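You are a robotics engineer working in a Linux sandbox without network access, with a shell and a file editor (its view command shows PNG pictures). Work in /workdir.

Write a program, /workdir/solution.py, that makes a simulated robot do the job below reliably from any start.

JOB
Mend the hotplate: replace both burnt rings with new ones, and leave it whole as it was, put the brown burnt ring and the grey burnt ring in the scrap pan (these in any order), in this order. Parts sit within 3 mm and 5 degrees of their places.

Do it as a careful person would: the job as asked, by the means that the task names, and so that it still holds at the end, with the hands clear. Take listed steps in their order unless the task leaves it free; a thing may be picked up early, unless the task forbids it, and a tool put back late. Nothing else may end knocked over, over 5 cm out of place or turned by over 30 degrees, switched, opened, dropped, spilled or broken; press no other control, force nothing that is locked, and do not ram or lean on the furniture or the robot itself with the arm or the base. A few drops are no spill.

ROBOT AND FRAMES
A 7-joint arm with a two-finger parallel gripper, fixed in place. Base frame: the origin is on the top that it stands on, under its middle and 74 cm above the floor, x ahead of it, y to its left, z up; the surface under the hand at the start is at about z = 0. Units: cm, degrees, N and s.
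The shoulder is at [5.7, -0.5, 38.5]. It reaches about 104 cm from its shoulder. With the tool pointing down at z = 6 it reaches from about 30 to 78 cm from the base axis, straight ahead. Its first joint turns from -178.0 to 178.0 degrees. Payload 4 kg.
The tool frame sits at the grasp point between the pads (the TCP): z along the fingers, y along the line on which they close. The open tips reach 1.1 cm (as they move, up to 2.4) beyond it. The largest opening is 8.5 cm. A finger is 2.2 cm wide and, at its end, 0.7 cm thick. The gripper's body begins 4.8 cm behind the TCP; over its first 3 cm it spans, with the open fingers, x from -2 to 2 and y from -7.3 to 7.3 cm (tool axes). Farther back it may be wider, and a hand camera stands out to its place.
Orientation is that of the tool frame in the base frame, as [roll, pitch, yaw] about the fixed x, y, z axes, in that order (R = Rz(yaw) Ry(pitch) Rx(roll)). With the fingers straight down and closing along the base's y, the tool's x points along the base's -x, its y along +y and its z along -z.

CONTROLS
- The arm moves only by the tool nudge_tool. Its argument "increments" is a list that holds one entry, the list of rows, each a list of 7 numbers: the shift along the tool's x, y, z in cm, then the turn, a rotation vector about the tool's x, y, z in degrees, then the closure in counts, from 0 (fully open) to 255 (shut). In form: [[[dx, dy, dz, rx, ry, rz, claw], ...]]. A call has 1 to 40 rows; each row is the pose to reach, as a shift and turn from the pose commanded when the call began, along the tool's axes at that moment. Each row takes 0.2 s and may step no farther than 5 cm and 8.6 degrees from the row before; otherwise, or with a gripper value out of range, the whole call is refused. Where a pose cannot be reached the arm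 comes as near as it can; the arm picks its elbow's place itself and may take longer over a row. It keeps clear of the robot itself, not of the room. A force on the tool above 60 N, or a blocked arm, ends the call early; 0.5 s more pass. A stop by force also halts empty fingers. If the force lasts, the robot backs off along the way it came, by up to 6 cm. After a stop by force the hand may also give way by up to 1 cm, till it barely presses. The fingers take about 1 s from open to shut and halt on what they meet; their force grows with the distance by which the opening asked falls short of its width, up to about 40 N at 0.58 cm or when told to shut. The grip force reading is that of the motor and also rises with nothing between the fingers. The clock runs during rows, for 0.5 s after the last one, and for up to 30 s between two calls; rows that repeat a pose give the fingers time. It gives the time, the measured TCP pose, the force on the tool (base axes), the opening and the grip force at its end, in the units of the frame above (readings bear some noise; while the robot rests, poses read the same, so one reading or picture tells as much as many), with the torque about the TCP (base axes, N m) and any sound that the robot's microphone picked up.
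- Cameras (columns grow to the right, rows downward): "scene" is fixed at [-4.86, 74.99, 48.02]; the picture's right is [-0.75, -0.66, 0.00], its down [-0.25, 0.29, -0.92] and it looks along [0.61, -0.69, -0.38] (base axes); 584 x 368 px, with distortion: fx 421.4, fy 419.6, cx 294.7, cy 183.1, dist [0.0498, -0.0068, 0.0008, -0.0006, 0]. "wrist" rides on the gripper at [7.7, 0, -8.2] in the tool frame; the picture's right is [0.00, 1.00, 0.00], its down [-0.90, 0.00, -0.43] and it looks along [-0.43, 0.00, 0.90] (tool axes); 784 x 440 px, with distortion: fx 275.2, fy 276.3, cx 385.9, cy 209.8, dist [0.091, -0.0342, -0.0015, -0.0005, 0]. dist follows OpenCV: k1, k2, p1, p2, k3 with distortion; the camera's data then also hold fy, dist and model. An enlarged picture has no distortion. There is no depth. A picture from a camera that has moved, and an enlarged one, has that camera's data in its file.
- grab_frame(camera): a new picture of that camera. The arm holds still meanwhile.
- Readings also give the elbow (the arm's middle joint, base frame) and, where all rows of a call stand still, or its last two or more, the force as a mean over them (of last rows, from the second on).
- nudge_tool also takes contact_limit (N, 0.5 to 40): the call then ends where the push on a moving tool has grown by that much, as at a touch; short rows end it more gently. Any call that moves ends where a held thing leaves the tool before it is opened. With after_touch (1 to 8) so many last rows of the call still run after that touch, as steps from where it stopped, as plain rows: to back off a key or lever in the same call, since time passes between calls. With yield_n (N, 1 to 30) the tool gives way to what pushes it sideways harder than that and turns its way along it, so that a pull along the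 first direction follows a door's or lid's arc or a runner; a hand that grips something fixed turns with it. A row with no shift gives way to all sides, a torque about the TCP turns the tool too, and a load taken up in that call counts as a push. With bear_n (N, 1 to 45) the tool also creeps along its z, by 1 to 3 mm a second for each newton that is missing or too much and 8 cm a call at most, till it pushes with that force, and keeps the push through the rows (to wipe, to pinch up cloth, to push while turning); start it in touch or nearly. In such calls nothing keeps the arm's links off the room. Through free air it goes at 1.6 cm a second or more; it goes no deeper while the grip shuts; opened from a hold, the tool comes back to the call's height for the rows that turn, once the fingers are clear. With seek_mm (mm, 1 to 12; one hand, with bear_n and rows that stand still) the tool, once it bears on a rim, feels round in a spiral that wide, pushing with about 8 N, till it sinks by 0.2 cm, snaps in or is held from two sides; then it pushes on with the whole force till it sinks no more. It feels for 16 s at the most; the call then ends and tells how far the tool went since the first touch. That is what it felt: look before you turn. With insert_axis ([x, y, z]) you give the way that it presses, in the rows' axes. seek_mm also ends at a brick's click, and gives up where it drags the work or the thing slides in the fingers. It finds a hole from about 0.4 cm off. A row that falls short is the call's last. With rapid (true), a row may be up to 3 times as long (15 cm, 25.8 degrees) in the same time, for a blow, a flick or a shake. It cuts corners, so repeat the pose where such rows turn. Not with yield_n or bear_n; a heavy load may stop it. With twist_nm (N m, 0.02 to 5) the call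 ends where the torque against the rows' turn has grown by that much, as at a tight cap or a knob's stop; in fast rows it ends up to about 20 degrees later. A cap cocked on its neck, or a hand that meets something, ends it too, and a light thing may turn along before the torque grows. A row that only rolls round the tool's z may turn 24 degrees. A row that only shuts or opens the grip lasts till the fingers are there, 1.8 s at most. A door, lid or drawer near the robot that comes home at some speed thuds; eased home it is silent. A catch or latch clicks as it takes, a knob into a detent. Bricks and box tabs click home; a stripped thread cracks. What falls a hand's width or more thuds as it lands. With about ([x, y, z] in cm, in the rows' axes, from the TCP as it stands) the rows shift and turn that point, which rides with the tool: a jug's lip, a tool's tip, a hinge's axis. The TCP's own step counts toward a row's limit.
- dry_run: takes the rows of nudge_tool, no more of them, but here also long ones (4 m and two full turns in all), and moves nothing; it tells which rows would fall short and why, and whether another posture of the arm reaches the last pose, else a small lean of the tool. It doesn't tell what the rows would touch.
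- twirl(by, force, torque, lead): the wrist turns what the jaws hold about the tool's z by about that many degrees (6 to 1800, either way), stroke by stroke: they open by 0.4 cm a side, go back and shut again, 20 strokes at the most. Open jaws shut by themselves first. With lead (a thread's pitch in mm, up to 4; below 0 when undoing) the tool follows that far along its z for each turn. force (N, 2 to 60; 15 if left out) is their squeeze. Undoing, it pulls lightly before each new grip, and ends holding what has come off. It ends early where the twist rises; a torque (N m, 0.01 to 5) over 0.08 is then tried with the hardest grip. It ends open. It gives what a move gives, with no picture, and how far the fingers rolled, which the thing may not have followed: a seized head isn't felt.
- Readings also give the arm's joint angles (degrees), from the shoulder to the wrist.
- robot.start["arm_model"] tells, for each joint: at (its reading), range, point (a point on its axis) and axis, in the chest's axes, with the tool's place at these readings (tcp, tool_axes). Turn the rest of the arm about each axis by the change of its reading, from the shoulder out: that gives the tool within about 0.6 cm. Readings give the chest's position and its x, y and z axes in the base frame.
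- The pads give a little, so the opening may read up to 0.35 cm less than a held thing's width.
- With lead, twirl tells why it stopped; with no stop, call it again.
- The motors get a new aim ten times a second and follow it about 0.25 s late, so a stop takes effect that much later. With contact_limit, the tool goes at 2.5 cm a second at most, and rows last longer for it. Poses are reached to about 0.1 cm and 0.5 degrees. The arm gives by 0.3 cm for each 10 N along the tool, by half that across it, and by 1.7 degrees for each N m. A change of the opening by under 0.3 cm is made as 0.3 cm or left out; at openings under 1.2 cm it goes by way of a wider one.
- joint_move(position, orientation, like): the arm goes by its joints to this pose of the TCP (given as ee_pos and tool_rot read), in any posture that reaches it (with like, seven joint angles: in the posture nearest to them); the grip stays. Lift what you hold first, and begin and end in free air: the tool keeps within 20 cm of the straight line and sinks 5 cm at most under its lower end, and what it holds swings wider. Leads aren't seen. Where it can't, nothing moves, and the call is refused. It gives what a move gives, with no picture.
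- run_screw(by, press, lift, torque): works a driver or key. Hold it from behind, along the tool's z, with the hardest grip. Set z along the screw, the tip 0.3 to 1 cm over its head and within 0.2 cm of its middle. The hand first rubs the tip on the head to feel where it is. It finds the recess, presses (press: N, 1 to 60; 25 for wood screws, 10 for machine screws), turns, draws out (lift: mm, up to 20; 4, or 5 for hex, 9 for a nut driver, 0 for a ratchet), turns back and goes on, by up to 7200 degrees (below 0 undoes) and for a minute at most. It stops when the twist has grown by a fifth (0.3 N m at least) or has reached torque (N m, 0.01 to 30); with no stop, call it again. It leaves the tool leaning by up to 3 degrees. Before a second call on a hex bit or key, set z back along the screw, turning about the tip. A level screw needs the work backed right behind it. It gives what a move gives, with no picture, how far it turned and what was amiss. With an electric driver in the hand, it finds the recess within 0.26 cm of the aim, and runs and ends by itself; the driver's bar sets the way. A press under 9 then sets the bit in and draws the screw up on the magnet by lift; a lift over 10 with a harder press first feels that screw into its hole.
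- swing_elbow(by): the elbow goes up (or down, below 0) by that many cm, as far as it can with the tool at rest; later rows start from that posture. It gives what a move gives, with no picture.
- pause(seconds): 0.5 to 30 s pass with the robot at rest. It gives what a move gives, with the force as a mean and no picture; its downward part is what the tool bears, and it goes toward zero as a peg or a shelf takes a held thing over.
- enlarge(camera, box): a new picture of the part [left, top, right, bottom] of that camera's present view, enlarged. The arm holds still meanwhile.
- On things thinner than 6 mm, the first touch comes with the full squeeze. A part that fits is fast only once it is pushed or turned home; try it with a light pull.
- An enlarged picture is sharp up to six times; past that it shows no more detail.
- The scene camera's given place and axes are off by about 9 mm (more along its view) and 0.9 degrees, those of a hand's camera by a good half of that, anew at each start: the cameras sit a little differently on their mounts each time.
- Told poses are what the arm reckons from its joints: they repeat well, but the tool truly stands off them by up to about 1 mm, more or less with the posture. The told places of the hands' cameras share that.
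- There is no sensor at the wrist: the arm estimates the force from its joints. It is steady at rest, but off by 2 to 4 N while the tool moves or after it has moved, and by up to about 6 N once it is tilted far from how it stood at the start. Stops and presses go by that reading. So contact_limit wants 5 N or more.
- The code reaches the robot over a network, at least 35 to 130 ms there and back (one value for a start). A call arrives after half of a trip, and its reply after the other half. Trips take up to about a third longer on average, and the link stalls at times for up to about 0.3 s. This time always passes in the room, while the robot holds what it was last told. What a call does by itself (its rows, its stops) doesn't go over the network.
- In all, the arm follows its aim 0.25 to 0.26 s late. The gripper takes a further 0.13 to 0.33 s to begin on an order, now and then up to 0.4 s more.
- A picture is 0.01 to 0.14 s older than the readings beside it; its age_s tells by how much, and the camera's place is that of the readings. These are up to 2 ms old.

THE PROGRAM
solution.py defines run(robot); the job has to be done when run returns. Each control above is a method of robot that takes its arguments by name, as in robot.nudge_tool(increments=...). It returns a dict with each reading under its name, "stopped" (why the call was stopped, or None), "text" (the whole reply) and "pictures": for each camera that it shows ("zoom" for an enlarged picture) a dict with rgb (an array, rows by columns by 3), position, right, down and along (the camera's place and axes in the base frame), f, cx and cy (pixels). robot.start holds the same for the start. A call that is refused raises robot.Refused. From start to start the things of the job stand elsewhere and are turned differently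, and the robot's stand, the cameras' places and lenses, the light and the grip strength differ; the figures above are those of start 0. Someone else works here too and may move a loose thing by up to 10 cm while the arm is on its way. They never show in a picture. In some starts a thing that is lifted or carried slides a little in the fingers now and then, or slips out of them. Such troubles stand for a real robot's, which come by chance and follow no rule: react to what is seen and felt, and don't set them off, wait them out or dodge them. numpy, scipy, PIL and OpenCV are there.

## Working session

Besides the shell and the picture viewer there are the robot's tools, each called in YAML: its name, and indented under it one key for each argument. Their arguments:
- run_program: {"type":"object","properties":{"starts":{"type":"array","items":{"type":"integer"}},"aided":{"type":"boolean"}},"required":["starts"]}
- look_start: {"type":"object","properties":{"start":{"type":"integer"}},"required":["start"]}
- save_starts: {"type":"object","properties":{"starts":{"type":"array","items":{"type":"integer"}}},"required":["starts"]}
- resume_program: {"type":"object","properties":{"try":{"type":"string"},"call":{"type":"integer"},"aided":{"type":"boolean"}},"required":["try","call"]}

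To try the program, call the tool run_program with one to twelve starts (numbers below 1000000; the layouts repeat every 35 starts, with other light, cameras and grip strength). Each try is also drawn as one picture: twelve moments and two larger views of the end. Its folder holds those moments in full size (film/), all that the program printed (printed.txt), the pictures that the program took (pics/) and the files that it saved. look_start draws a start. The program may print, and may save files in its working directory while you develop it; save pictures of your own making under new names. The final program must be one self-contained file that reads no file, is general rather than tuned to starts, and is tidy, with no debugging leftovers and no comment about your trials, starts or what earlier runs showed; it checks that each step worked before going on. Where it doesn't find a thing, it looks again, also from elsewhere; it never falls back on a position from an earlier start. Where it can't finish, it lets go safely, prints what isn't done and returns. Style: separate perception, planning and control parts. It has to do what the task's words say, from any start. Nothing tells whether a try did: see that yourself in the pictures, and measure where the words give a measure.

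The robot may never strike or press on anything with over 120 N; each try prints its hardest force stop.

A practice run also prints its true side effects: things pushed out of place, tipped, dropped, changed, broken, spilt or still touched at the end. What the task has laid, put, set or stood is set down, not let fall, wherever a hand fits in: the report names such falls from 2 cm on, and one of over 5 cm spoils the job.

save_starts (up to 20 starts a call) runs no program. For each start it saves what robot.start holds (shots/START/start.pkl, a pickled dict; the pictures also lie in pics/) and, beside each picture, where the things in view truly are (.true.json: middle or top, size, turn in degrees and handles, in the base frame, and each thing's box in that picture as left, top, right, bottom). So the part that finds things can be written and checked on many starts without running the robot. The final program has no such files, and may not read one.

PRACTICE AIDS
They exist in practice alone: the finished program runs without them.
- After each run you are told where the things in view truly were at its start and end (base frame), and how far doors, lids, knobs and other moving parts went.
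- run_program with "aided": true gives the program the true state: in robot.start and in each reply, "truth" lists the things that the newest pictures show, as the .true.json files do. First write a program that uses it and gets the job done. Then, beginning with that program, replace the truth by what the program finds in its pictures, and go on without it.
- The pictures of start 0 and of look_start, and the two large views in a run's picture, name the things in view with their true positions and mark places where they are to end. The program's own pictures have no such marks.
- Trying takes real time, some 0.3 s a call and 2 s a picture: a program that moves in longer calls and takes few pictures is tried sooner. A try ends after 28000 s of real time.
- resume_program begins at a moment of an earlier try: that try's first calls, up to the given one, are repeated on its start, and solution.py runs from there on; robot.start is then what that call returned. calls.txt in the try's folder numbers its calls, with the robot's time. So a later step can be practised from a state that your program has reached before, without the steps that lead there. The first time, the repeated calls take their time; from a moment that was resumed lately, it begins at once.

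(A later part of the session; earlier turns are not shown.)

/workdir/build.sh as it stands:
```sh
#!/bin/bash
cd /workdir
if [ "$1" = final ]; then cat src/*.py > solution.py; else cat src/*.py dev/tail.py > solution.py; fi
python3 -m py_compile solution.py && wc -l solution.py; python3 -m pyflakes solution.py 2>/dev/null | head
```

run_program:
  starts: [114,116]
  aided: true

```text
start 114: the program ran to its end; ended at 443 s after 299 calls; force stops 0; side effects: none; picture: runs/027_start114/film.png
truly, at the start (base frame, cm): new flame ring middle [24.8, 22.7, 0.8], turned -46.0 degrees; burner cap middle [60.0, 7.0, 11.7], turned 180.0 degrees; pan grate middle [60.0, 7.0, 11.3], turned 180.0 degrees; new flame ring middle [21.9, 13.7, 0.8], turned 56.0 degrees; burner cap middle [40.0, 7.0, 11.7], turned 180.0 degrees; pan grate middle [40.0, 7.0, 11.3], turned 180.0 degrees; burnt ring middle [60.0, 7.0, 10.7], turned 180.0 degrees; burnt ring middle [40.0, 7.0, 10.7], turned 180.0 degrees; scrap top [86.8, 14.9, 0.4], turned 175.0 degrees; leaflet middle [59.9, -22.3, 13.3], turned -174.0 degrees
truly, at the end (base frame, cm): new flame ring middle [60.1, 7.0, 10.7], turned 180.0 degrees; burner cap middle [60.0, 7.0, 11.7], turned -180.0 degrees; pan grate middle [60.1, 6.9, 11.3], turned 180.0 degrees; new flame ring middle [40.1, 7.0, 10.7], turned -180.0 degrees; burner cap middle [40.0, 7.0, 11.7], turned 180.0 degrees; pan grate middle [40.0, 7.1, 11.3], turned -180.0 degrees; burnt ring middle [89.8, 14.7, 1.2], turned -140.0 degrees; burnt ring middle [83.2, 15.2, 1.2], turned -110.0 degrees; scrap top [86.8, 14.9, 0.4], turned 175.0 degrees; scrap pan middle [86.8, 14.9, 1.5], turned 175.0 degrees; salvaged hotplate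 left knob middle [60.0, 19.1, 4.5], turned to 0.0 degrees (shut 0.0, open 90.0); salvaged hotplate middle [50.0, 6.0, 5.6], turned 180.0 degrees
truly, parts that move: salvaged hotplate right knob turns from 0 (shut) to 90 (open) degrees: 0 at the start, 0 to 0 on the way, 0 at the end; salvaged hotplate left knob turns from 0 (shut) to 90 (open) degrees: -0 at the start, -0 to -0 on the way, 0 at the end
The hotplate is mended and both burnt rings are in the scrap pan.

start 116: the program ran to its end; ended at 533 s after 368 calls; force stops 0; side effects: none; picture: runs/027_start116/film.png
truly, at the start (base frame, cm): new flame ring middle [32.1, 31.2, 0.8], turned 20.0 degrees; burner cap middle [50.0, 12.0, 11.7], turned 180.0 degrees; pan grate middle [50.0, 12.0, 11.3], turned 180.0 degrees; new flame ring middle [10.7, 26.1, 0.8], turned -101.0 degrees; burner cap middle [30.0, 12.0, 11.7], turned 180.0 degrees; pan grate middle [30.0, 12.0, 11.3], turned 180.0 degrees; burnt ring middle [50.0, 12.0, 10.7], turned 180.0 degrees; burnt ring middle [30.0, 12.0, 10.7], turned 180.0 degrees; scrap top [76.2, 21.6, 0.4], turned -169.0 degrees; salvaged hotplate middle [40.0, 11.0, 5.6], turned 180.0 degrees; leaflet middle [42.2, -17.7, 13.3], turned 177.0 degrees; salvaged hotplate left knob middle [50.0, 24.1, 4.5], turned to 0.0 degrees (shut 0.0, open 90.0); salvaged hotplate right knob middle [30.0, 24.1, 4.5], turned to 0.0 degrees (shut 0.0, open 90.0); scrap pan middle [76.2, 21.6, 1.5], turned -169.0 degrees
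truly, at the end (base frame, cm): new flame ring middle [50.1, 11.9, 10.7], turned 179.0 degrees; burner cap middle [50.1, 11.8, 11.7], turned -180.0 degrees; pan grate middle [50.1, 11.9, 11.3], turned -180.0 degrees; new flame ring middle [30.1, 11.9, 10.7], turned 180.0 degrees; burner cap middle [30.1, 12.0, 11.7], turned -174.0 degrees; pan grate middle [30.1, 12.0, 11.3], turned -180.0 degrees; burnt ring middle [79.2, 22.2, 1.2], turned 177.0 degrees; burnt ring middle [72.6, 20.9, 1.2], turned 161.0 degrees; scrap top [76.2, 21.6, 0.4], turned -169.0 degrees; scrap pan middle [76.2, 21.6, 1.5], turned -169.0 degrees; salvaged hotplate left knob middle [50.0, 24.1, 4.5], turned to 0.0 degrees (shut 0.0, open 90.0)
truly, parts that move: salvaged hotplate left knob turns from 0 (shut) to 90 (open) degrees: 0 at the start, 0 to 0 on the way, 0 at the end; salvaged hotplate right knob turns from 0 (shut) to 90 (open) degrees: 0 at the start, 0 to 0 on the way, 0 at the end
the new ring slipped out of the fingers; trying again
the grate slipped out of the fingers; trying again
The hotplate is mended and both burnt rings are in the scrap pan.
```

```bash
cd /workdir; ./build.sh final; md5sum solution.py /tmp/final_v1.py; ls runs | tail -3; grep -n "PLAN\|PRINT\|TRUE.*cap\|cap \|SEARCH\|FOUND\|STOP .*left" runs/027_start116/log.txt | cut -c1-210
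```

```text
2154 solution.py
64dee91b5fea564d7bdb23970031e1e3  solution.py
64dee91b5fea564d7bdb23970031e1e3  /tmp/final_v1.py
026_start123
027_start114
027_start116
5:   TRUE#3 burner cap [50.0, 12.0, 11.7] y180.0 t0
8:   TRUE#3 burner cap [30.0, 12.0, 11.7] y180.0 t0
27:PLAN grate from (50.09 11.90 8.50 y89.9 t0.0) yaw -45 lean 0 roll -80 open 5.5 direct goal (30.09 11.94 9.40 y44.9 t0.0)
48:PLAN cap from (50.09 11.90 10.90 y89.9 t0.0) yaw -15 lean 0 roll -50 open 7.4 direct goal (53.88 6.89 8.50 y89.9 t0.0)
53: SEE#54 cap True (50.07 11.88 10.90 y89.9 t0.0) err(0.07 -0.12 -0.05 y-0.1) true[50.0, 12.0, 11.7] t0
60: GRIP#61 cap change [-0.  0. -0. -0. -0. -0.] err(0.09 0.10 -0.07 y-0.4) true[53.8, 16.8, 13.1] t0
65:   TRUE#66 burner cap [53.8, 16.9, 9.3] y-105.0 t0
68: SEE#66 cap True (53.94 16.85 8.50 y164.9 t0.0) err(0.14 -0.05 -0.05 y-0.1) true[53.8, 16.9, 9.3] t0
69:PLAN burnt ring from (50.09 11.90 9.90 y89.9 t0.0) yaw 60 lean 0 roll 25 open 7.0 bench goal (72.58 6.35 0.00 y89.9 t0.0)
90:PLAN new ring from (32.16 31.12 0.00 y-70.5 t0.0) yaw 125 lean 0 roll 55 open 7.0 direct goal (50.09 11.90 9.90 y89.9 t0.0)
116:PLAN cap from (53.94 16.85 8.50 y164.9 t0.0) yaw 60 lean 0 roll 21 open 6.6 direct goal (50.09 11.90 10.90 y89.9 t0.0)
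121: SEE#106 cap True (53.93 16.83 8.50 y164.8 t0.0) err(0.13 -0.07 -0.05 y-0.2) true[53.8, 16.9, 9.3] t0
128: GRIP#113 cap change [-0. -0. -0. -0. -0. -0.] err(0.01 0.01 0.03 y-0.8) true[50.1, 11.9, 15.4] t0
135: SEE#118 cap True (50.16 11.75 10.90 y89.9 t0.0) err(0.06 -0.05 -0.05 y-0.1) true[50.1, 11.8, 11.7] t0
136:PLAN grate from (30.14 11.92 9.40 y135.1 t0.0) yaw 0 lean 0 roll -46 open 5.5 direct goal (50.09 11.90 8.50 y89.9 t0.0)
156:PLAN grate from (30.09 11.94 8.50 y89.9 t0.0) yaw -45 lean 0 roll -91 open 5.5 direct goal (50.09 11.90 9.40 y44.9 t0.0)
177:PLAN cap from (30.09 11.94 10.90 y89.9 t0.0) yaw 15 lean -10 roll -29 open 7.4 direct goal (33.88 6.93 8.50 y89.9 t0.0)
182: SEE#157 cap True (30.11 11.93 10.90 y89.9 t0.0) err(0.11 -0.07 -0.05 y-0.1) true[30.0, 12.0, 11.7] t0
189: GRIP#164 cap change [-0. -0. -0. -0. -0. -0.] err(-0.03 0.01 0.02 y0.1) true[26.3, 16.9, 13.0] t0
194:   TRUE#169 burner cap [26.3, 16.9, 9.3] y-105.0 t0
197: SEE#169 cap True (26.33 16.93 8.50 y164.9 t0.0) err(0.03 0.03 -0.05 y-0.1) true[26.3, 16.9, 9.3] t0
198:PLAN burnt ring from (30.09 11.94 9.90 y89.9 t0.0) yaw 75 lean -10 roll 21 open 7.0 bench goal (60.13 28.87 0.00 y89.9 t0.0) [0.9s]
222:PLAN new ring from (10.78 25.99 0.00 y169.0 t0.0) yaw 124 lean -10 roll 17 open 7.0 direct goal (30.09 11.94 9.90 y89.9 t0.0)
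234:  #200 n24 t301 10.54 26.18 14.63 | -179.9 10.0 124.3 F -1 -0 -1 w1.15 q 50 42 -52 131 56 46 -21 STOP row 5: the held thing left the tool; the commanded pose is now the measured one {'stopped in row 5': 'th
235:PRINT the new ring slipped out of the fingers; trying again
238: SEARCH new ring from (10.69 25.96 12.03 y169.1 t0.1)
242: FOUND#209 new ring (11.04 25.94 0.00 y155.1 t0.0) err(0.04 -0.06 0.00 y0.1) true[11.0, 26.0, 0.8] t0 [6.0s]
254:PLAN new ring from (11.04 25.94 0.00 y155.1 t0.0) yaw 110 lean -10 roll 6 open 7.0 direct goal (30.09 11.94 9.90 y89.9 t0.0)
279:PLAN cap from (26.33 16.86 8.50 y164.9 t0.0) yaw 90 lean -10 roll 22 open 6.6 direct goal (30.09 11.94 10.90 y89.9 t0.0)
284: SEE#249 cap True (26.31 16.92 8.50 y164.9 t0.0) err(0.01 0.02 -0.05 y-0.1) true[26.3, 16.9, 9.3] t0
291: GRIP#256 cap change [ 0.18  0.05  0.45 -0.   -0.91 -0.  ] err(0.07 -0.00 0.00 y-5.3) true[30.1, 11.9, 14.9] t0
298: SEE#261 cap True (30.15 11.95 10.90 y89.9 t0.0) err(0.05 -0.05 -0.05 y-6.1) true[30.1, 12.0, 11.7] t0
299:PLAN grate from (50.14 11.83 9.40 y135.0 t0.0) yaw -0 lean 0 roll -35 open 5.5 direct goal (30.09 11.94 8.50 y89.9 t0.0)
308:  #270 n6 t397 50.23 11.84 20.33 | 179.7 -0.2 -0.3 F -2 0 0 w0.0 q 4 35 -16 100 14 46 -27 STOP row 6: the held thing left the tool; the commanded pose is now the measured one {'stopped in row 6': 'the held 
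309:PRINT the grate slipped out of the fingers; trying again
312: SEARCH grate from (50.31 11.80 13.21 y134.6 t0.4)
316: FOUND#279 grate (50.43 11.68 9.77 y133.6 t2.3) err(0.05 -0.09 0.02 y-0.4) true[50.3, 11.7, 12.5] t2 [14.4s]
322:PLAN grate from (50.40 11.70 9.77 y133.6 t2.3) yaw 89 lean 2 roll 55 open 5.5 direct goal (30.09 11.94 8.50 y89.9 t0.0)
349:PLAN burnt ring from (72.67 6.30 0.00 y74.9 t0.0) yaw 30 lean 20 roll 9 open 7.0 direct goal (71.82 20.69 0.40 y11.0 t0.0) [1.5s]
372:PLAN burnt ring from (60.23 28.94 0.00 y89.9 t0.0) yaw 45 lean 0 roll -3 open 7.0 direct goal (71.81 20.66 0.40 y11.3 t0.0)
404:PRINT The hotplate is mended and both burnt rings are in the scrap pan.
```

run_program:
  starts: [124,125,126,127,128,129,130,131,132,133,134]

```text
start 124: the program ran to its end; ended at 425 s after 293 calls; force stops 0; side effects: none; picture: runs/028_start124/film.png
truly, at the start (base frame, cm): new flame ring middle [84.1, -25.9, 0.8], turned 103.0 degrees; burner cap middle [40.0, -17.0, 11.7], turned 0.0 degrees; pan grate middle [40.0, -17.0, 11.3], turned 0.0 degrees; new flame ring middle [68.0, -33.6, 0.8], turned 102.0 degrees; burner cap middle [60.0, -17.0, 11.7], turned 0.0 degrees; pan grate middle [60.0, -17.0, 11.3], turned 0.0 degrees; burnt ring middle [40.0, -17.0, 10.7], turned 0.0 degrees; burnt ring middle [60.0, -17.0, 10.7], turned 0.0 degrees; scrap top [13.1, -24.2, 0.4], turned -25.0 degrees; salvaged hotplate middle [50.0, -16.0, 5.6], turned 0.0 degrees; salvaged hotplate right knob middle [60.0, -29.1, 4.5], turned to 0.0 degrees (shut 0.0, open 90.0); salvaged hotplate left knob middle [40.0, -29.1, 4.5], turned to 0.0 degrees (shut 0.0, open 90.0)
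truly, at the end (base frame, cm): new flame ring middle [60.0, -17.1, 10.7], turned 1.0 degrees; burner cap middle [39.9, -16.9, 11.7], turned 0.0 degrees; pan grate middle [40.0, -17.0, 11.3], turned 0.0 degrees; new flame ring middle [39.9, -17.0, 10.7], turned 1.0 degrees; burner cap middle [59.9, -17.0, 11.7], turned 0.0 degrees; pan grate middle [59.9, -16.9, 11.3], turned 0.0 degrees; burnt ring middle [15.8, -25.4, 1.2], turned -84.0 degrees; burnt ring middle [9.4, -22.6, 1.2], turned -10.0 degrees; scrap top [13.1, -24.2, 0.4], turned -25.0 degrees; scrap pan middle [13.1, -24.2, 1.5], turned -25.0 degrees; salvaged hotplate left knob middle [40.0, -29.1, 4.5], turned to 0.0 degrees (shut 0.0, open 90.0)
truly, parts that move: salvaged hotplate right knob turns from 0 (shut) to 90 (open) degrees: 0 at the start, 0 to 0 on the way, 0 at the end; salvaged hotplate left knob turns from 0 (shut) to 90 (open) degrees: 0 at the start, 0 to 0 on the way, 0 at the end
The hotplate is mended and both burnt rings are in the scrap pan.

start 125: the program ran to its end; ended at 425 s after 295 calls; force stops 0; side effects: none; picture: runs/028_start125/film.png
truly, at the start (base frame, cm): new flame ring middle [71.8, -19.1, 0.8], turned -136.0 degrees; burner cap middle [35.0, -12.0, 11.7], turned 0.0 degrees; pan grate middle [35.0, -12.0, 11.3], turned 0.0 degrees; new flame ring middle [72.6, -30.4, 0.8], turned -7.0 degrees; burner cap middle [55.0, -12.0, 11.7], turned 0.0 degrees; pan grate middle [55.0, -12.0, 11.3], turned 0.0 degrees; burnt ring middle [35.0, -12.0, 10.7], turned 0.0 degrees; burnt ring middle [55.0, -12.0, 10.7], turned 0.0 degrees; scrap top [10.4, -25.9, 0.4], turned 14.0 degrees; salvaged hotplate middle [45.0, -11.0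, 5.6], turned 0.0 degrees; salvaged hotplate right knob middle [55.0, -24.1, 4.5], turned to 0.0 degrees (shut 0.0, open 90.0); salvaged hotplate left knob middle [35.0, -24.1, 4.5], turned to 0.0 degrees (shut 0.0, open 90.0); leaflet middle [43.8, 23.8, 13.3], turned -10.0 degrees
truly, at the end (base frame, cm): new flame ring middle [35.1, -12.0, 10.7], turned 0.0 degrees; burner cap middle [35.1, -12.0, 11.7], turned -1.0 degrees; pan grate middle [35.1, -12.0, 11.3], turned 0.0 degrees; new flame ring middle [55.0, -12.0, 10.7], turned 1.0 degrees; burner cap middle [55.1, -12.0, 11.7], turned 0.0 degrees; pan grate middle [55.1, -12.0, 11.3], turned 0.0 degrees; burnt ring middle [7.6, -26.7, 1.2], turned -121.0 degrees; burnt ring middle [14.0, -25.0, 1.2], turned -45.0 degrees; scrap top [10.4, -25.9, 0.4], turned 14.0 degrees; scrap pan middle [10.4, -25.9, 1.5], turned 14.0 degrees; salvaged hotplate left knob middle [35.0, -24.1, 4.5], turned to 0.0 degrees (shut 0.0, open 90.0)
truly, parts that move: salvaged hotplate right knob turns from 0 (shut) to 90 (open) degrees: 0 at the start, 0 to 0 on the way, 0 at the end; salvaged hotplate left knob turns from 0 (shut) to 90 (open) degrees: 0 at the start, 0 to 0 on the way, 0 at the end
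The hotplate is mended and both burnt rings are in the scrap pan.

start 126: the program ran to its end; ended at 446 s after 310 calls; force stops 0; side effects: none; picture: runs/028_start126/film.png
truly, at the start (base frame, cm): new flame ring middle [41.0, 27.9, 0.8], turned -6.0 degrees; burner cap middle [60.0, 12.0, 11.7], turned 180.0 degrees; pan grate middle [60.0, 12.0, 11.3], turned 180.0 degrees; new flame ring middle [21.6, 26.1, 0.8], turned 76.0 degrees; burner cap middle [40.0, 12.0, 11.7], turned 180.0 degrees; pan grate middle [40.0, 12.0, 11.3], turned 180.0 degrees; burnt ring middle [60.0, 12.0, 10.7], turned 180.0 degrees; burnt ring middle [40.0, 12.0, 10.7], turned 180.0 degrees; scrap top [80.5, 18.6, 0.4], turned 175.0 degrees; salvaged hotplate middle [50.0, 11.0, 5.6], turned 180.0 degrees; salvaged hotplate left knob middle [60.0, 24.1, 4.5], turned to 0.0 degrees (shut 0.0, open 90.0); salvaged hotplate right knob middle [40.0, 24.1, 4.5], turned to 0.0 degrees (shut 0.0, open 90.0); leaflet middle [53.5, -18.1, 13.3], turned -171.0 degrees; scrap pan middle [80.5, 18.6, 1.5], turned 175.0 degrees
truly, at the end (base frame, cm): new flame ring middle [60.0, 12.0, 10.7], turned 179.0 degrees; burner cap middle [59.9, 12.0, 11.7], turned -180.0 degrees; pan grate middle [60.0, 12.0, 11.3], turned 180.0 degrees; new flame ring middle [40.0, 12.0, 10.7], turned -180.0 degrees; burner cap middle [39.9, 12.0, 11.7], turned -180.0 degrees; pan grate middle [40.0, 12.0, 11.3], turned 180.0 degrees; burnt ring middle [84.1, 18.2, 1.2], turned -110.0 degrees; burnt ring middle [77.6, 19.0, 1.2], turned 159.0 degrees; scrap top [80.5, 18.6, 0.4], turned 175.0 degrees; scrap pan middle [80.5, 18.6, 1.5], turned 175.0 degrees; salvaged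 hotplate left knob middle [60.0, 24.1, 4.5], turned to 0.0 degrees (shut 0.0, open 90.0); salvaged hotplate middle [50.0, 11.0, 5.6], turned 180.0 degrees
truly, parts that move: salvaged hotplate left knob turns from 0 (shut) to 90 (open) degrees: 0 at the start, 0 to 0 on the way, 0 at the end; salvaged hotplate right knob turns from 0 (shut) to 90 (open) degrees: 0 at the start, 0 to 0 on the way, 0 at the end
the grate slipped out of the fingers; trying again
The hotplate is mended and both burnt rings are in the scrap pan.

start 127: the program ran to its end; ended at 515 s after 362 calls; force stops 0; side effects: none; picture: runs/028_start127/film.png
truly, at the start (base frame, cm): new flame ring middle [22.7, 33.1, 0.8], turned -177.0 degrees; burner cap middle [60.0, 17.0, 11.7], turned 180.0 degrees; pan grate middle [60.0, 17.0, 11.3], turned 180.0 degrees; new flame ring middle [39.1, 33.1, 0.8], turned 123.0 degrees; burner cap middle [40.0, 17.0, 11.7], turned 180.0 degrees; pan grate middle [40.0, 17.0, 11.3], turned 180.0 degrees; burnt ring middle [60.0, 17.0, 10.7], turned 180.0 degrees; burnt ring middle [40.0, 17.0, 10.7], turned 180.0 degrees; scrap top [80.4, 17.7, 0.4], turned -171.0 degrees; salvaged hotplate right knob middle [40.0, 29.1, 4.5], turned to 0.0 degrees (shut 0.0, open 90.0); salvaged hotplate middle [50.0, 16.0, 5.6], turned 180.0 degrees
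truly, at the end (base frame, cm): new flame ring middle [39.9, 17.0, 10.7], turned -179.0 degrees; burner cap middle [59.9, 17.0, 11.7], turned -180.0 degrees; pan grate middle [60.0, 17.0, 11.3], turned 180.0 degrees; new flame ring middle [59.9, 16.9, 10.7], turned -179.0 degrees; burner cap middle [39.9, 17.0, 11.7], turned -180.0 degrees; pan grate middle [40.0, 17.0, 11.3], turned -180.0 degrees; burnt ring middle [83.5, 18.1, 1.2], turned 158.0 degrees; burnt ring middle [77.4, 17.2, 1.2], turned -85.0 degrees; scrap top [80.4, 17.7, 0.4], turned -171.0 degrees; scrap pan middle [80.4, 17.7, 1.5], turned -171.0 degrees; salvaged hotplate left knob middle [60.0, 29.1, 4.5], turned to 0.0 degrees (shut 0.0, open 90.0); salvaged hotplate middle [50.0, 16.0, 5.6], turned 180.0 degrees
truly, parts that move: salvaged hotplate right knob turns from 0 (shut) to 90 (open) degrees: 0 at the start, 0 to 0 on the way, 0 at the end; salvaged hotplate left knob turns from 0 (shut) to 90 (open) degrees: 0 at the start, 0 to 0 on the way, 0 at the end
the grate slipped out of the fingers; trying again
the grate slipped out of the fingers; trying again
The hotplate is mended and both burnt rings are in the scrap pan.

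start 128: the program ran to its end; ended at 550 s after 363 calls; force stops 0; side effects: none; picture: runs/028_start128/film.png
truly, at the start (base frame, cm): new flame ring middle [17.7, 21.0, 0.8], turned -99.0 degrees; burner cap middle [60.0, 17.0, 11.7], turned 180.0 degrees; pan grate middle [60.0, 17.0, 11.3], turned 180.0 degrees; new flame ring middle [15.4, 31.6, 0.8], turned 13.0 degrees; burner cap middle [40.0, 17.0, 11.7], turned 180.0 degrees; pan grate middle [40.0, 17.0, 11.3], turned 180.0 degrees; burnt ring middle [60.0, 17.0, 10.7], turned 180.0 degrees; burnt ring middle [40.0, 17.0, 10.7], turned 180.0 degrees; scrap top [85.3, 26.1, 0.4], turned 149.0 degrees; salvaged hotplate right knob middle [40.0, 29.1, 4.5], turned to 0.0 degrees (shut 0.0, open 90.0)
truly, at the end (base frame, cm): new flame ring middle [60.0, 16.9, 10.7], turned -180.0 degrees; burner cap middle [60.0, 16.9, 11.7], turned -180.0 degrees; pan grate middle [60.0, 17.0, 11.3], turned -180.0 degrees; new flame ring middle [40.1, 16.9, 10.7], turned 179.0 degrees; burner cap middle [40.1, 17.0, 11.7], turned -176.0 degrees; pan grate middle [40.0, 17.0, 11.3], turned 180.0 degrees; burnt ring middle [82.3, 28.1, 1.2], turned 104.0 degrees; burnt ring middle [87.9, 24.5, 1.2], turned -151.0 degrees; scrap top [85.3, 26.1, 0.4], turned 149.0 degrees; salvaged hotplate left knob middle [60.0, 29.1, 4.5], turned to 0.0 degrees (shut 0.0, open 90.0); scrap pan middle [85.3, 26.1, 1.5], turned 149.0 degrees; salvaged hotplate middle [50.0, 16.0, 5.6], turned 180.0 degrees
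truly, parts that move: salvaged hotplate right knob turns from 0 (shut) to 90 (open) degrees: 0 at the start, 0 to 0 on the way, 0 at the end; salvaged hotplate left knob turns from 0 (shut) to 90 (open) degrees: 0 at the start, 0 to 0 on the way, 0 at the end
the new ring slipped out of the fingers; trying again
the grate slipped out of the fingers; trying again
The hotplate is mended and both burnt rings are in the scrap pan.

start 129: the program ran to its end; ended at 639 s after 418 calls; force stops 0; side effects: none; picture: runs/028_start129/film.png
truly, at the start (base frame, cm): new flame ring middle [33.8, 12.6, 0.8], turned -60.0 degrees; burner cap middle [54.4, -16.3, 11.7], turned 135.0 degrees; pan grate middle [54.4, -16.3, 11.3], turned 135.0 degrees; new flame ring middle [41.4, 21.1, 0.8], turned 74.0 degrees; burner cap middle [40.3, -2.1, 11.7], turned 135.0 degrees; pan grate middle [40.3, -2.1, 11.3], turned 135.0 degrees; burnt ring middle [54.4, -16.3, 10.7], turned 135.0 degrees; burnt ring middle [40.3, -2.1, 10.7], turned 135.0 degrees; scrap top [77.9, -22.4, 0.4], turned 153.0 degrees; salvaged hotplate middle [46.7, -9.9, 5.6], turned 135.0 degrees; salvaged hotplate left knob middle [63.0, -7.7, 4.5], turned to -0.0 degrees (shut 0.0, open 90.0); leaflet middle [34.3, -34.6, 13.3], turned 128.0 degrees; salvaged hotplate right knob middle [48.9, 6.4, 4.5], turned to 0.0 degrees (shut 0.0, open 90.0); scrap pan middle [77.9, -22.4, 1.5], turned 153.0 degrees
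truly, at the end (base frame, cm): new flame ring middle [54.4, -16.3, 10.7], turned 134.0 degrees; burner cap middle [54.5, -16.3, 11.7], turned 134.0 degrees; pan grate middle [54.6, -16.3, 11.3], turned 135.0 degrees; burner cap middle [40.3, -2.1, 11.7], turned 135.0 degrees; pan grate middle [40.4, -2.1, 11.3], turned 135.0 degrees; burnt ring middle [80.7, -23.6, 1.2], turned 138.0 degrees; burnt ring middle [75.4, -21.0, 1.2], turned 174.0 degrees; scrap top [77.9, -22.4, 0.4], turned 153.0 degrees; scrap pan middle [77.9, -22.4, 1.5], turned 153.0 degrees; salvaged hotplate left knob middle [63.0, -7.7, 4.5], turned to 0.0 degrees (shut 0.0, open 90.0)
truly, parts that move: salvaged hotplate left knob turns from 0 (shut) to 90 (open) degrees: -0 at the start, -0 to -0 on the way, 0 at the end; salvaged hotplate right knob turns from 0 (shut) to 90 (open) degrees: 0 at the start, 0 to 0 on the way, 0 at the end
the grate slipped out of the fingers; trying again
the grate slipped out of the fingers; trying again
the burnt ring slipped out of the fingers; trying again
the fingers did not get hold of the burnt ring; trying again
The hotplate is mended and both burnt rings are in the scrap pan.

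start 130: the program ran to its end; ended at 424 s after 296 calls; force stops 0; side effects: none; picture: runs/028_start130/film.png
truly, at the start (base frame, cm): new flame ring middle [36.9, 34.5, 0.8], turned -27.0 degrees; burner cap middle [55.0, 17.0, 11.7], turned -180.0 degrees; pan grate middle [55.0, 17.0, 11.3], turned -180.0 degrees; new flame ring middle [16.1, 28.3, 0.8], turned -26.0 degrees; burner cap middle [35.0, 17.0, 11.7], turned -180.0 degrees; pan grate middle [35.0, 17.0, 11.3], turned -180.0 degrees; burnt ring middle [55.0, 17.0, 10.7], turned -180.0 degrees; burnt ring middle [35.0, 17.0, 10.7], turned -180.0 degrees; scrap top [80.0, 24.6, 0.4], turned 154.0 degrees; salvaged hotplate middle [45.0, 16.0, 5.6], turned -180.0 degrees; leaflet middle [53.4, -21.9, 13.3], turned -175.0 degrees; salvaged hotplate left knob middle [55.0, 29.1, 4.5], turned to 0.0 degrees (shut 0.0, open 90.0); salvaged hotplate right knob middle [35.0, 29.1, 4.5], turned to 0.0 degrees (shut 0.0, open 90.0)
truly, at the end (base frame, cm): new flame ring middle [54.9, 16.9, 10.7], turned 179.0 degrees; burner cap middle [54.9, 16.8, 11.7], turned 180.0 degrees; pan grate middle [55.0, 17.0, 11.3], turned 180.0 degrees; new flame ring middle [35.0, 16.9, 10.7], turned 179.0 degrees; burner cap middle [35.0, 16.9, 11.7], turned -180.0 degrees; pan grate middle [35.0, 16.9, 11.3], turned 180.0 degrees; burnt ring middle [82.8, 23.3, 1.2], turned 123.0 degrees; burnt ring middle [76.9, 26.2, 1.2], turned 153.0 degrees; scrap top [80.0, 24.6, 0.4], turned 154.0 degrees; scrap pan middle [80.0, 24.6, 1.5], turned 154.0 degrees; salvaged hotplate left knob middle [55.0, 29.1, 4.5], turned to 0.0 degrees (shut 0.0, open 90.0)
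truly, parts that move: salvaged hotplate left knob turns from 0 (shut) to 90 (open) degrees: 0 at the start, 0 to 0 on the way, 0 at the end; salvaged hotplate right knob turns from 0 (shut) to 90 (open) degrees: 0 at the start, 0 to 0 on the way, 0 at the end
The hotplate is mended and both burnt rings are in the scrap pan.

start 131: the program ran to its end; ended at 406 s after 294 calls; force stops 0; side effects: none; picture: runs/028_start131/film.png
truly, at the start (base frame, cm): new flame ring middle [24.6, 18.8, 0.8], turned -48.0 degrees; burner cap middle [60.0, 2.0, 11.7], turned -180.0 degrees; pan grate middle [60.0, 2.0, 11.3], turned -180.0 degrees; new flame ring middle [18.3, 10.5, 0.8], turned -88.0 degrees; burner cap middle [40.0, 2.0, 11.7], turned -180.0 degrees; pan grate middle [40.0, 2.0, 11.3], turned -180.0 degrees; burnt ring middle [60.0, 2.0, 10.7], turned -180.0 degrees; burnt ring middle [40.0, 2.0, 10.7], turned -180.0 degrees; scrap top [85.2, 10.7, 0.4], turned 167.0 degrees; salvaged hotplate right knob middle [40.0, 14.1, 4.5], turned to 0.0 degrees (shut 0.0, open 90.0); salvaged hotplate left knob middle [60.0, 14.1, 4.5], turned to 0.0 degrees (shut 0.0, open 90.0); salvaged hotplate middle [50.0, 1.0, 5.6], turned -180.0 degrees
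truly, at the end (base frame, cm): new flame ring middle [60.0, 1.9, 10.7], turned 180.0 degrees; burner cap middle [60.0, 2.0, 11.7], turned 180.0 degrees; pan grate middle [60.1, 1.9, 11.3], turned 180.0 degrees; new flame ring middle [40.0, 2.0, 10.7], turned -180.0 degrees; burner cap middle [40.0, 1.9, 11.7], turned -180.0 degrees; pan grate middle [40.0, 2.0, 11.3], turned -180.0 degrees; burnt ring middle [88.2, 9.9, 1.2], turned 136.0 degrees; burnt ring middle [81.6, 11.4, 1.2], turned -148.0 degrees; scrap top [85.2, 10.7, 0.4], turned 167.0 degrees; scrap pan middle [85.2, 10.7, 1.5], turned 167.0 degrees; salvaged hotplate left knob middle [60.0, 14.1, 4.5], turned to 0.0 degrees (shut 0.0, open 90.0); salvaged hotplate middle [50.0, 1.0, 5.6], turned -180.0 degrees
truly, parts that move: salvaged hotplate right knob turns from 0 (shut) to 90 (open) degrees: 0 at the start, 0 to 0 on the way, 0 at the end; salvaged hotplate left knob turns from 0 (shut) to 90 (open) degrees: 0 at the start, 0 to 0 on the way, 0 at the end
The hotplate is mended and both burnt rings are in the scrap pan.

start 132: the program ran to its end; ended at 453 s after 322 calls; force stops 0; side effects: none; picture: runs/028_start132/film.png
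truly, at the start (base frame, cm): new flame ring middle [33.9, 40.7, 0.8], turned 93.0 degrees; burner cap middle [55.0, 22.0, 11.7], turned -180.0 degrees; pan grate middle [55.0, 22.0, 11.3], turned -180.0 degrees; new flame ring middle [16.6, 30.0, 0.8], turned 89.0 degrees; burner cap middle [35.0, 22.0, 11.7], turned -180.0 degrees; pan grate middle [35.0, 22.0, 11.3], turned -180.0 degrees; burnt ring middle [55.0, 22.0, 10.7], turned -180.0 degrees; burnt ring middle [35.0, 22.0, 10.7], turned -180.0 degrees; scrap top [81.6, 31.1, 0.4], turned 151.0 degrees; salvaged hotplate right knob middle [35.0, 34.1, 4.5], turned to 0.0 degrees (shut 0.0, open 90.0); salvaged hotplate middle [45.0, 21.0, 5.6], turned -180.0 degrees; salvaged hotplate left knob middle [55.0, 34.1, 4.5], turned to -0.0 degrees (shut 0.0, open 90.0)
truly, at the end (base frame, cm): new flame ring middle [55.0, 22.0, 10.7], turned -179.0 degrees; burner cap middle [55.0, 22.0, 11.7], turned 180.0 degrees; pan grate middle [55.0, 22.1, 11.3], turned -180.0 degrees; new flame ring middle [35.0, 22.0, 10.7], turned -179.0 degrees; burner cap middle [35.0, 22.0, 11.7], turned -180.0 degrees; pan grate middle [35.0, 22.1, 11.3], turned -180.0 degrees; burnt ring middle [84.2, 29.7, 1.2], turned 151.0 degrees; burnt ring middle [78.6, 33.0, 1.2], turned -148.0 degrees; scrap top [81.6, 31.1, 0.4], turned 151.0 degrees; scrap pan middle [81.6, 31.1, 1.5], turned 151.0 degrees; salvaged hotplate left knob middle [55.0, 34.1, 4.5], turned to 0.0 degrees (shut 0.0, open 90.0); salvaged hotplate middle [45.0, 21.0, 5.6], turned 180.0 degrees
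truly, parts that move: salvaged hotplate right knob turns from 0 (shut) to 90 (open) degrees: 0 at the start, 0 to 0 on the way, 0 at the end; salvaged hotplate left knob turns from 0 (shut) to 90 (open) degrees: -0 at the start, -0 to -0 on the way, 0 at the end
the fingers did not get hold of the burnt ring; trying again
The hotplate is mended and both burnt rings are in the scrap pan.

start 133: the program ran to its end; ended at 505 s after 335 calls; force stops 0; side effects: none; picture: runs/028_start133/film.png
truly, at the start (base frame, cm): new flame ring middle [28.4, 24.7, 0.8], turned -46.0 degrees; burner cap middle [54.4, -16.3, 11.7], turned 135.0 degrees; pan grate middle [54.4, -16.3, 11.3], turned 135.0 degrees; new flame ring middle [48.2, 13.7, 0.8], turned -23.0 degrees; burner cap middle [40.3, -2.1, 11.7], turned 135.0 degrees; pan grate middle [40.3, -2.1, 11.3], turned 135.0 degrees; burnt ring middle [54.4, -16.3, 10.7], turned 135.0 degrees; burnt ring middle [40.3, -2.1, 10.7], turned 135.0 degrees; scrap top [77.0, -24.0, 0.4], turned 131.0 degrees; salvaged hotplate middle [46.7, -9.9, 5.6], turned 135.0 degrees; salvaged hotplate left knob middle [63.0, -7.7, 4.5], turned to -0.0 degrees (shut 0.0, open 90.0); salvaged hotplate right knob middle [48.9, 6.4, 4.5], turned to 0.0 degrees (shut 0.0, open 90.0); leaflet middle [29.9, -28.4, 13.3], turned 137.0 degrees; scrap pan middle [77.0, -24.0, 1.5], turned 131.0 degrees
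truly, at the end (base frame, cm): new flame ring middle [40.3, -2.2, 10.7], turned 134.0 degrees; burner cap middle [54.5, -16.3, 11.7], turned 135.0 degrees; pan grate middle [54.5, -16.2, 11.3], turned 135.0 degrees; new flame ring middle [54.5, -16.3, 10.7], turned 135.0 degrees; burner cap middle [40.3, -2.1, 11.7], turned 135.0 degrees; pan grate middle [40.4, -2.2, 11.3], turned 135.0 degrees; burnt ring middle [79.1, -26.3, 1.2], turned 132.0 degrees; burnt ring middle [74.4, -21.3, 1.2], turned -124.0 degrees; scrap top [77.0, -24.0, 0.4], turned 131.0 degrees; scrap pan middle [77.0, -24.0, 1.5], turned 131.0 degrees; salvaged hotplate left knob middle [63.0, -7.7, 4.5], turned to 0.0 degrees (shut 0.0, open 90.0); salvaged hotplate middle [46.7, -9.9, 5.6], turned 135.0 degrees
truly, parts that move: salvaged hotplate left knob turns from 0 (shut) to 90 (open) degrees: -0 at the start, -0 to -0 on the way, 0 at the end; salvaged hotplate right knob turns from 0 (shut) to 90 (open) degrees: 0 at the start, 0 to 0 on the way, 0 at the end
the burnt ring slipped out of the fingers; trying again
The hotplate is mended and both burnt rings are in the scrap pan.

start 134: the program ran to its end; ended at 474 s after 326 calls; force stops 0; side effects: none; picture: runs/028_start134/film.png
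truly, at the start (base frame, cm): new flame ring middle [46.8, 29.6, 0.8], turned -9.0 degrees; burner cap middle [60.0, 12.0, 11.7], turned 180.0 degrees; pan grate middle [60.0, 12.0, 11.3], turned 180.0 degrees; new flame ring middle [16.6, 22.0, 0.8], turned -126.0 degrees; burner cap middle [40.0, 12.0, 11.7], turned 180.0 degrees; pan grate middle [40.0, 12.0, 11.3], turned 180.0 degrees; burnt ring middle [60.0, 12.0, 10.7], turned 180.0 degrees; burnt ring middle [40.0, 12.0, 10.7], turned 180.0 degrees; scrap top [86.7, 14.8, 0.4], turned 179.0 degrees; leaflet middle [47.4, -19.8, 13.3], turned -165.0 degrees; salvaged hotplate middle [50.0, 11.0, 5.6], turned 180.0 degrees; salvaged hotplate left knob middle [60.0, 24.1, 4.5], turned to 0.0 degrees (shut 0.0, open 90.0)
truly, at the end (base frame, cm): new flame ring middle [59.9, 12.0, 10.7], turned 179.0 degrees; burner cap middle [59.9, 11.9, 11.7], turned 180.0 degrees; pan grate middle [60.0, 12.0, 11.3], turned -179.0 degrees; new flame ring middle [39.9, 12.0, 10.7], turned 180.0 degrees; burner cap middle [40.0, 12.0, 11.7], turned -180.0 degrees; pan grate middle [40.0, 12.0, 11.3], turned 180.0 degrees; burnt ring middle [89.8, 14.8, 1.2], turned -166.0 degrees; burnt ring middle [83.1, 14.8, 1.2], turned -136.0 degrees; scrap top [86.7, 14.8, 0.4], turned 179.0 degrees; scrap pan middle [86.7, 14.8, 1.5], turned 179.0 degrees; salvaged hotplate left knob middle [60.0, 24.1, 4.5], turned to 0.0 degrees (shut 0.0, open 90.0); salvaged hotplate middle [50.0, 11.0, 5.6], turned 180.0 degrees
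truly, parts that move: salvaged hotplate left knob turns from 0 (shut) to 90 (open) degrees: 0 at the start, 0 to 0 on the way, 0 at the end; salvaged hotplate right knob turns from 0 (shut) to 90 (open) degrees: 0 at the start, 0 to 0 on the way, 0 at the end
the fingers did not get hold of the new ring; trying again
The hotplate is mended and both burnt rings are in the scrap pan.
```

```bash
cd /workdir; md5sum solution.py /tmp/final_v1.py runs/028_start129/solution.py; ls runs/028_start129/pics | grep png | tail -24 | tr '\n' ' '; echo; ls runs/028_start129/film; for p in slipped "did not get hold"; do echo "$p: $(cat runs/02[568]_*/printed.txt | grep -c "$p") in $(grep -l "$p" runs/02[568]_*/printed.txt | wc -l) tries"; done; cat runs/02[568]_*/printed.txt | sort | uniq -c; ls -d runs/02[568]_* | wc -l
```

```text
64dee91b5fea564d7bdb23970031e1e3  solution.py
64dee91b5fea564d7bdb23970031e1e3  /tmp/final_v1.py
64dee91b5fea564d7bdb23970031e1e3  runs/028_start129/solution.py
373_zoom.png 377_zoom.png 380_zoom.png 383_wrist.png 384_zoom.png 389_zoom.png 397_zoom.png 398_zoom.png 403_zoom.png 408_zoom.png 420_zoom.png 423_zoom.png 426_zoom.png 429_zoom.png 432_zoom.png 435_zoom.png 441_zoom.png 448_zoom.png 449_zoom.png 454_zoom.png 457_wrist.png 458_zoom.png 459_zoom.png 460_zoom.png 
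00_0s.png
01_31s.png
02_57s.png
03_89s.png
04_115s.png
05_166s.png
06_220s.png
07_272s.png
08_337s.png
09_419s.png
10_518s.png
11_639s.png
slipped: 24 in 12 tries
did not get hold: 7 in 7 tries
     35 The hotplate is mended and both burnt rings are in the scrap pan.
      6 the burnt ring slipped out of the fingers; trying again
      4 the fingers did not get hold of the burnt ring; trying again
      3 the fingers did not get hold of the new ring; trying again
     17 the grate slipped out of the fingers; trying again
      1 the new ring slipped out of the fingers; trying again
35
```

View /workdir/runs/028_start129/film.png

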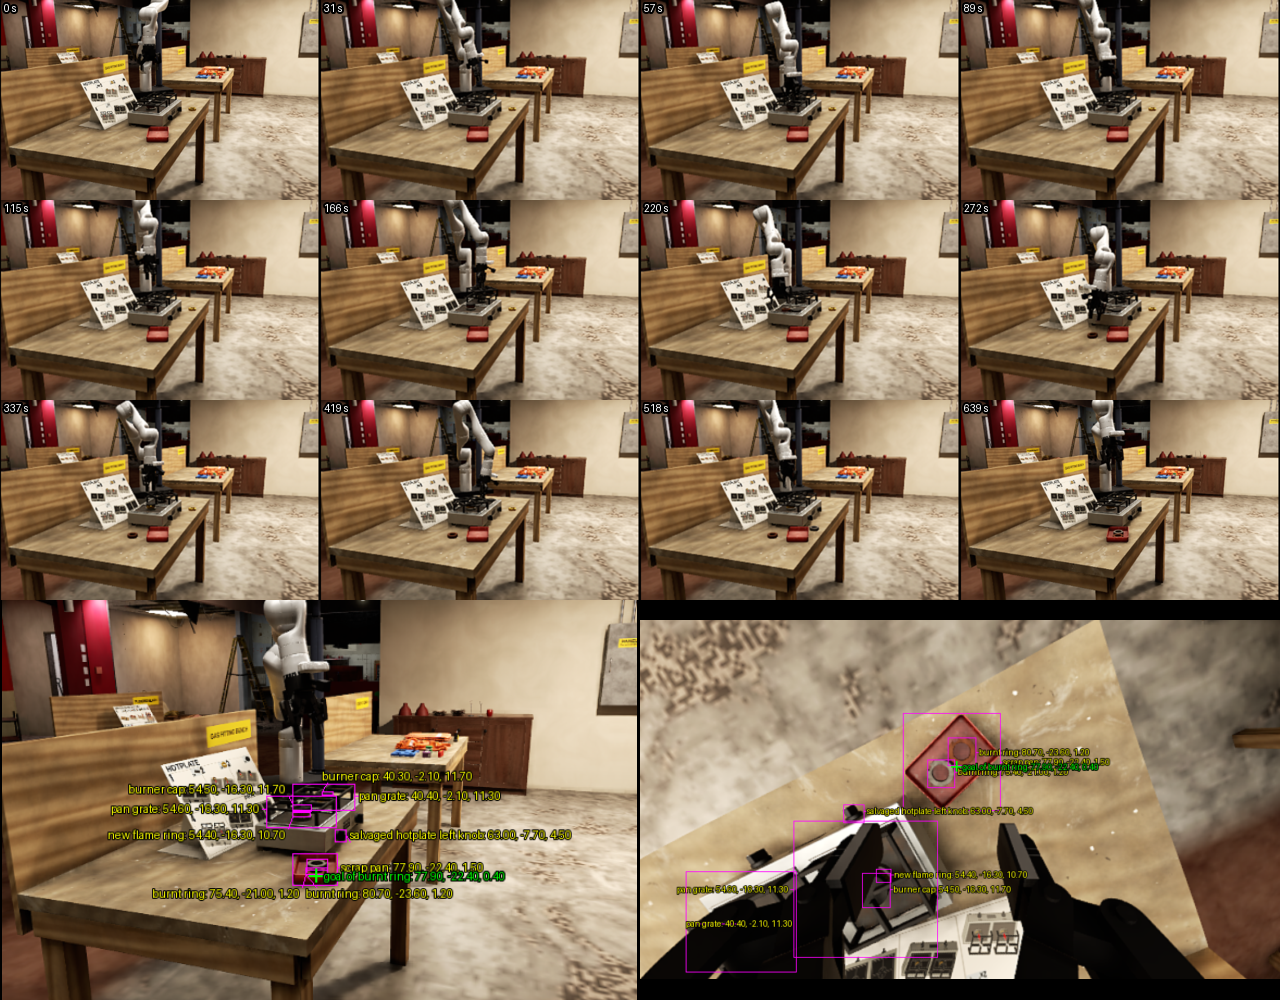

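```bash
cd /workdir; python3 - <<'EOF'
from PIL import Image, ImageDraw
import numpy as np
ns=[384,389,397,398,403,408,420,423,426,429,432,435]
W,H=420,300
S=Image.new('RGB',(4*W,3*H))
for i,n in enumerate(ns):
    im=Image.open(f'runs/028_start129/pics/{n}_zoom.png').convert('RGB')
    im=Image.fromarray((255*(np.asarray(im)/255.)**0.7).astype('uint8'))
    im.thumbnail((W,H)); ImageDraw.Draw(im).text((4,4),str(n),fill=(0,255,255))
    S.paste(im,(i%4*W,i//4*H))
S.save('/tmp/s129.png')
EOF
```

```text
(no output)
```

View /tmp/s129.png

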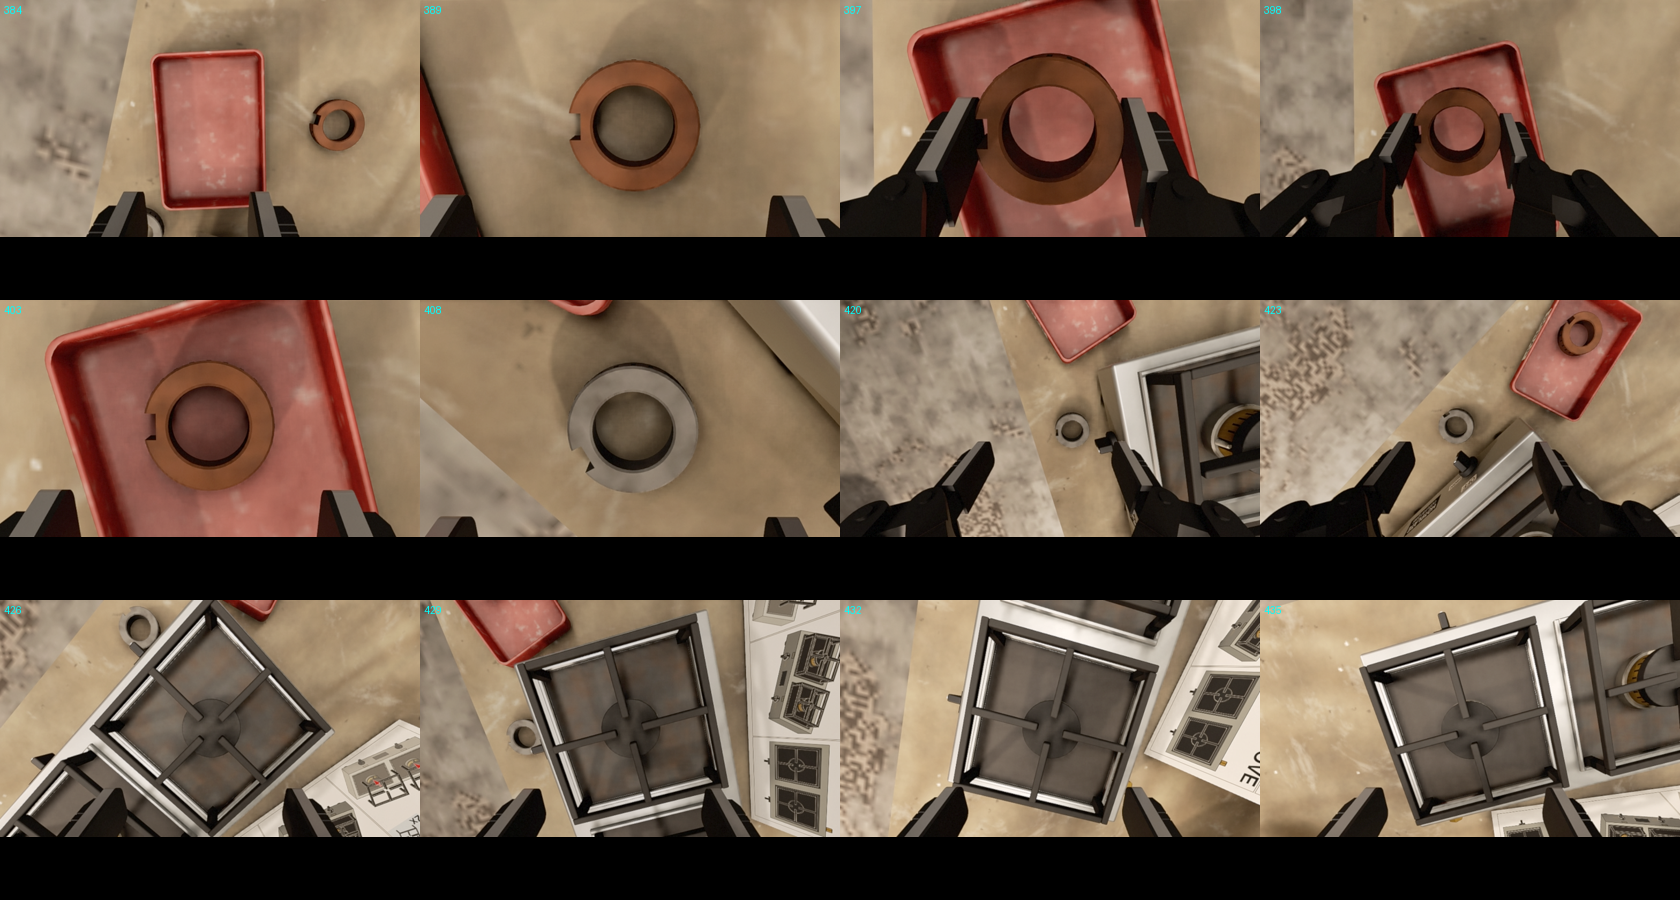

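```bash
cd /workdir; python3 - <<'EOF'
from PIL import Image, ImageDraw
import numpy as np, glob, os
ns=sorted(int(os.path.basename(p)[:3]) for p in glob.glob('runs/028_start129/pics/*_zoom.png'))
ns=[n for n in ns if n<383][-16:]
W,H=420,240
S=Image.new('RGB',(4*W,4*H))
for i,n in enumerate(ns):
    im=Image.open(f'runs/028_start129/pics/{n:03d}_zoom.png').convert('RGB')
    im=Image.fromarray((255*(np.asarray(im)/255.)**0.7).astype('uint8'))
    im.thumbnail((W,H)); ImageDraw.Draw(im).text((4,4),str(n),fill=(0,255,255))
    S.paste(im,(i%4*W,i//4*H))
S.save('/tmp/s129b.png')
EOF
```

```text
(no output)
```

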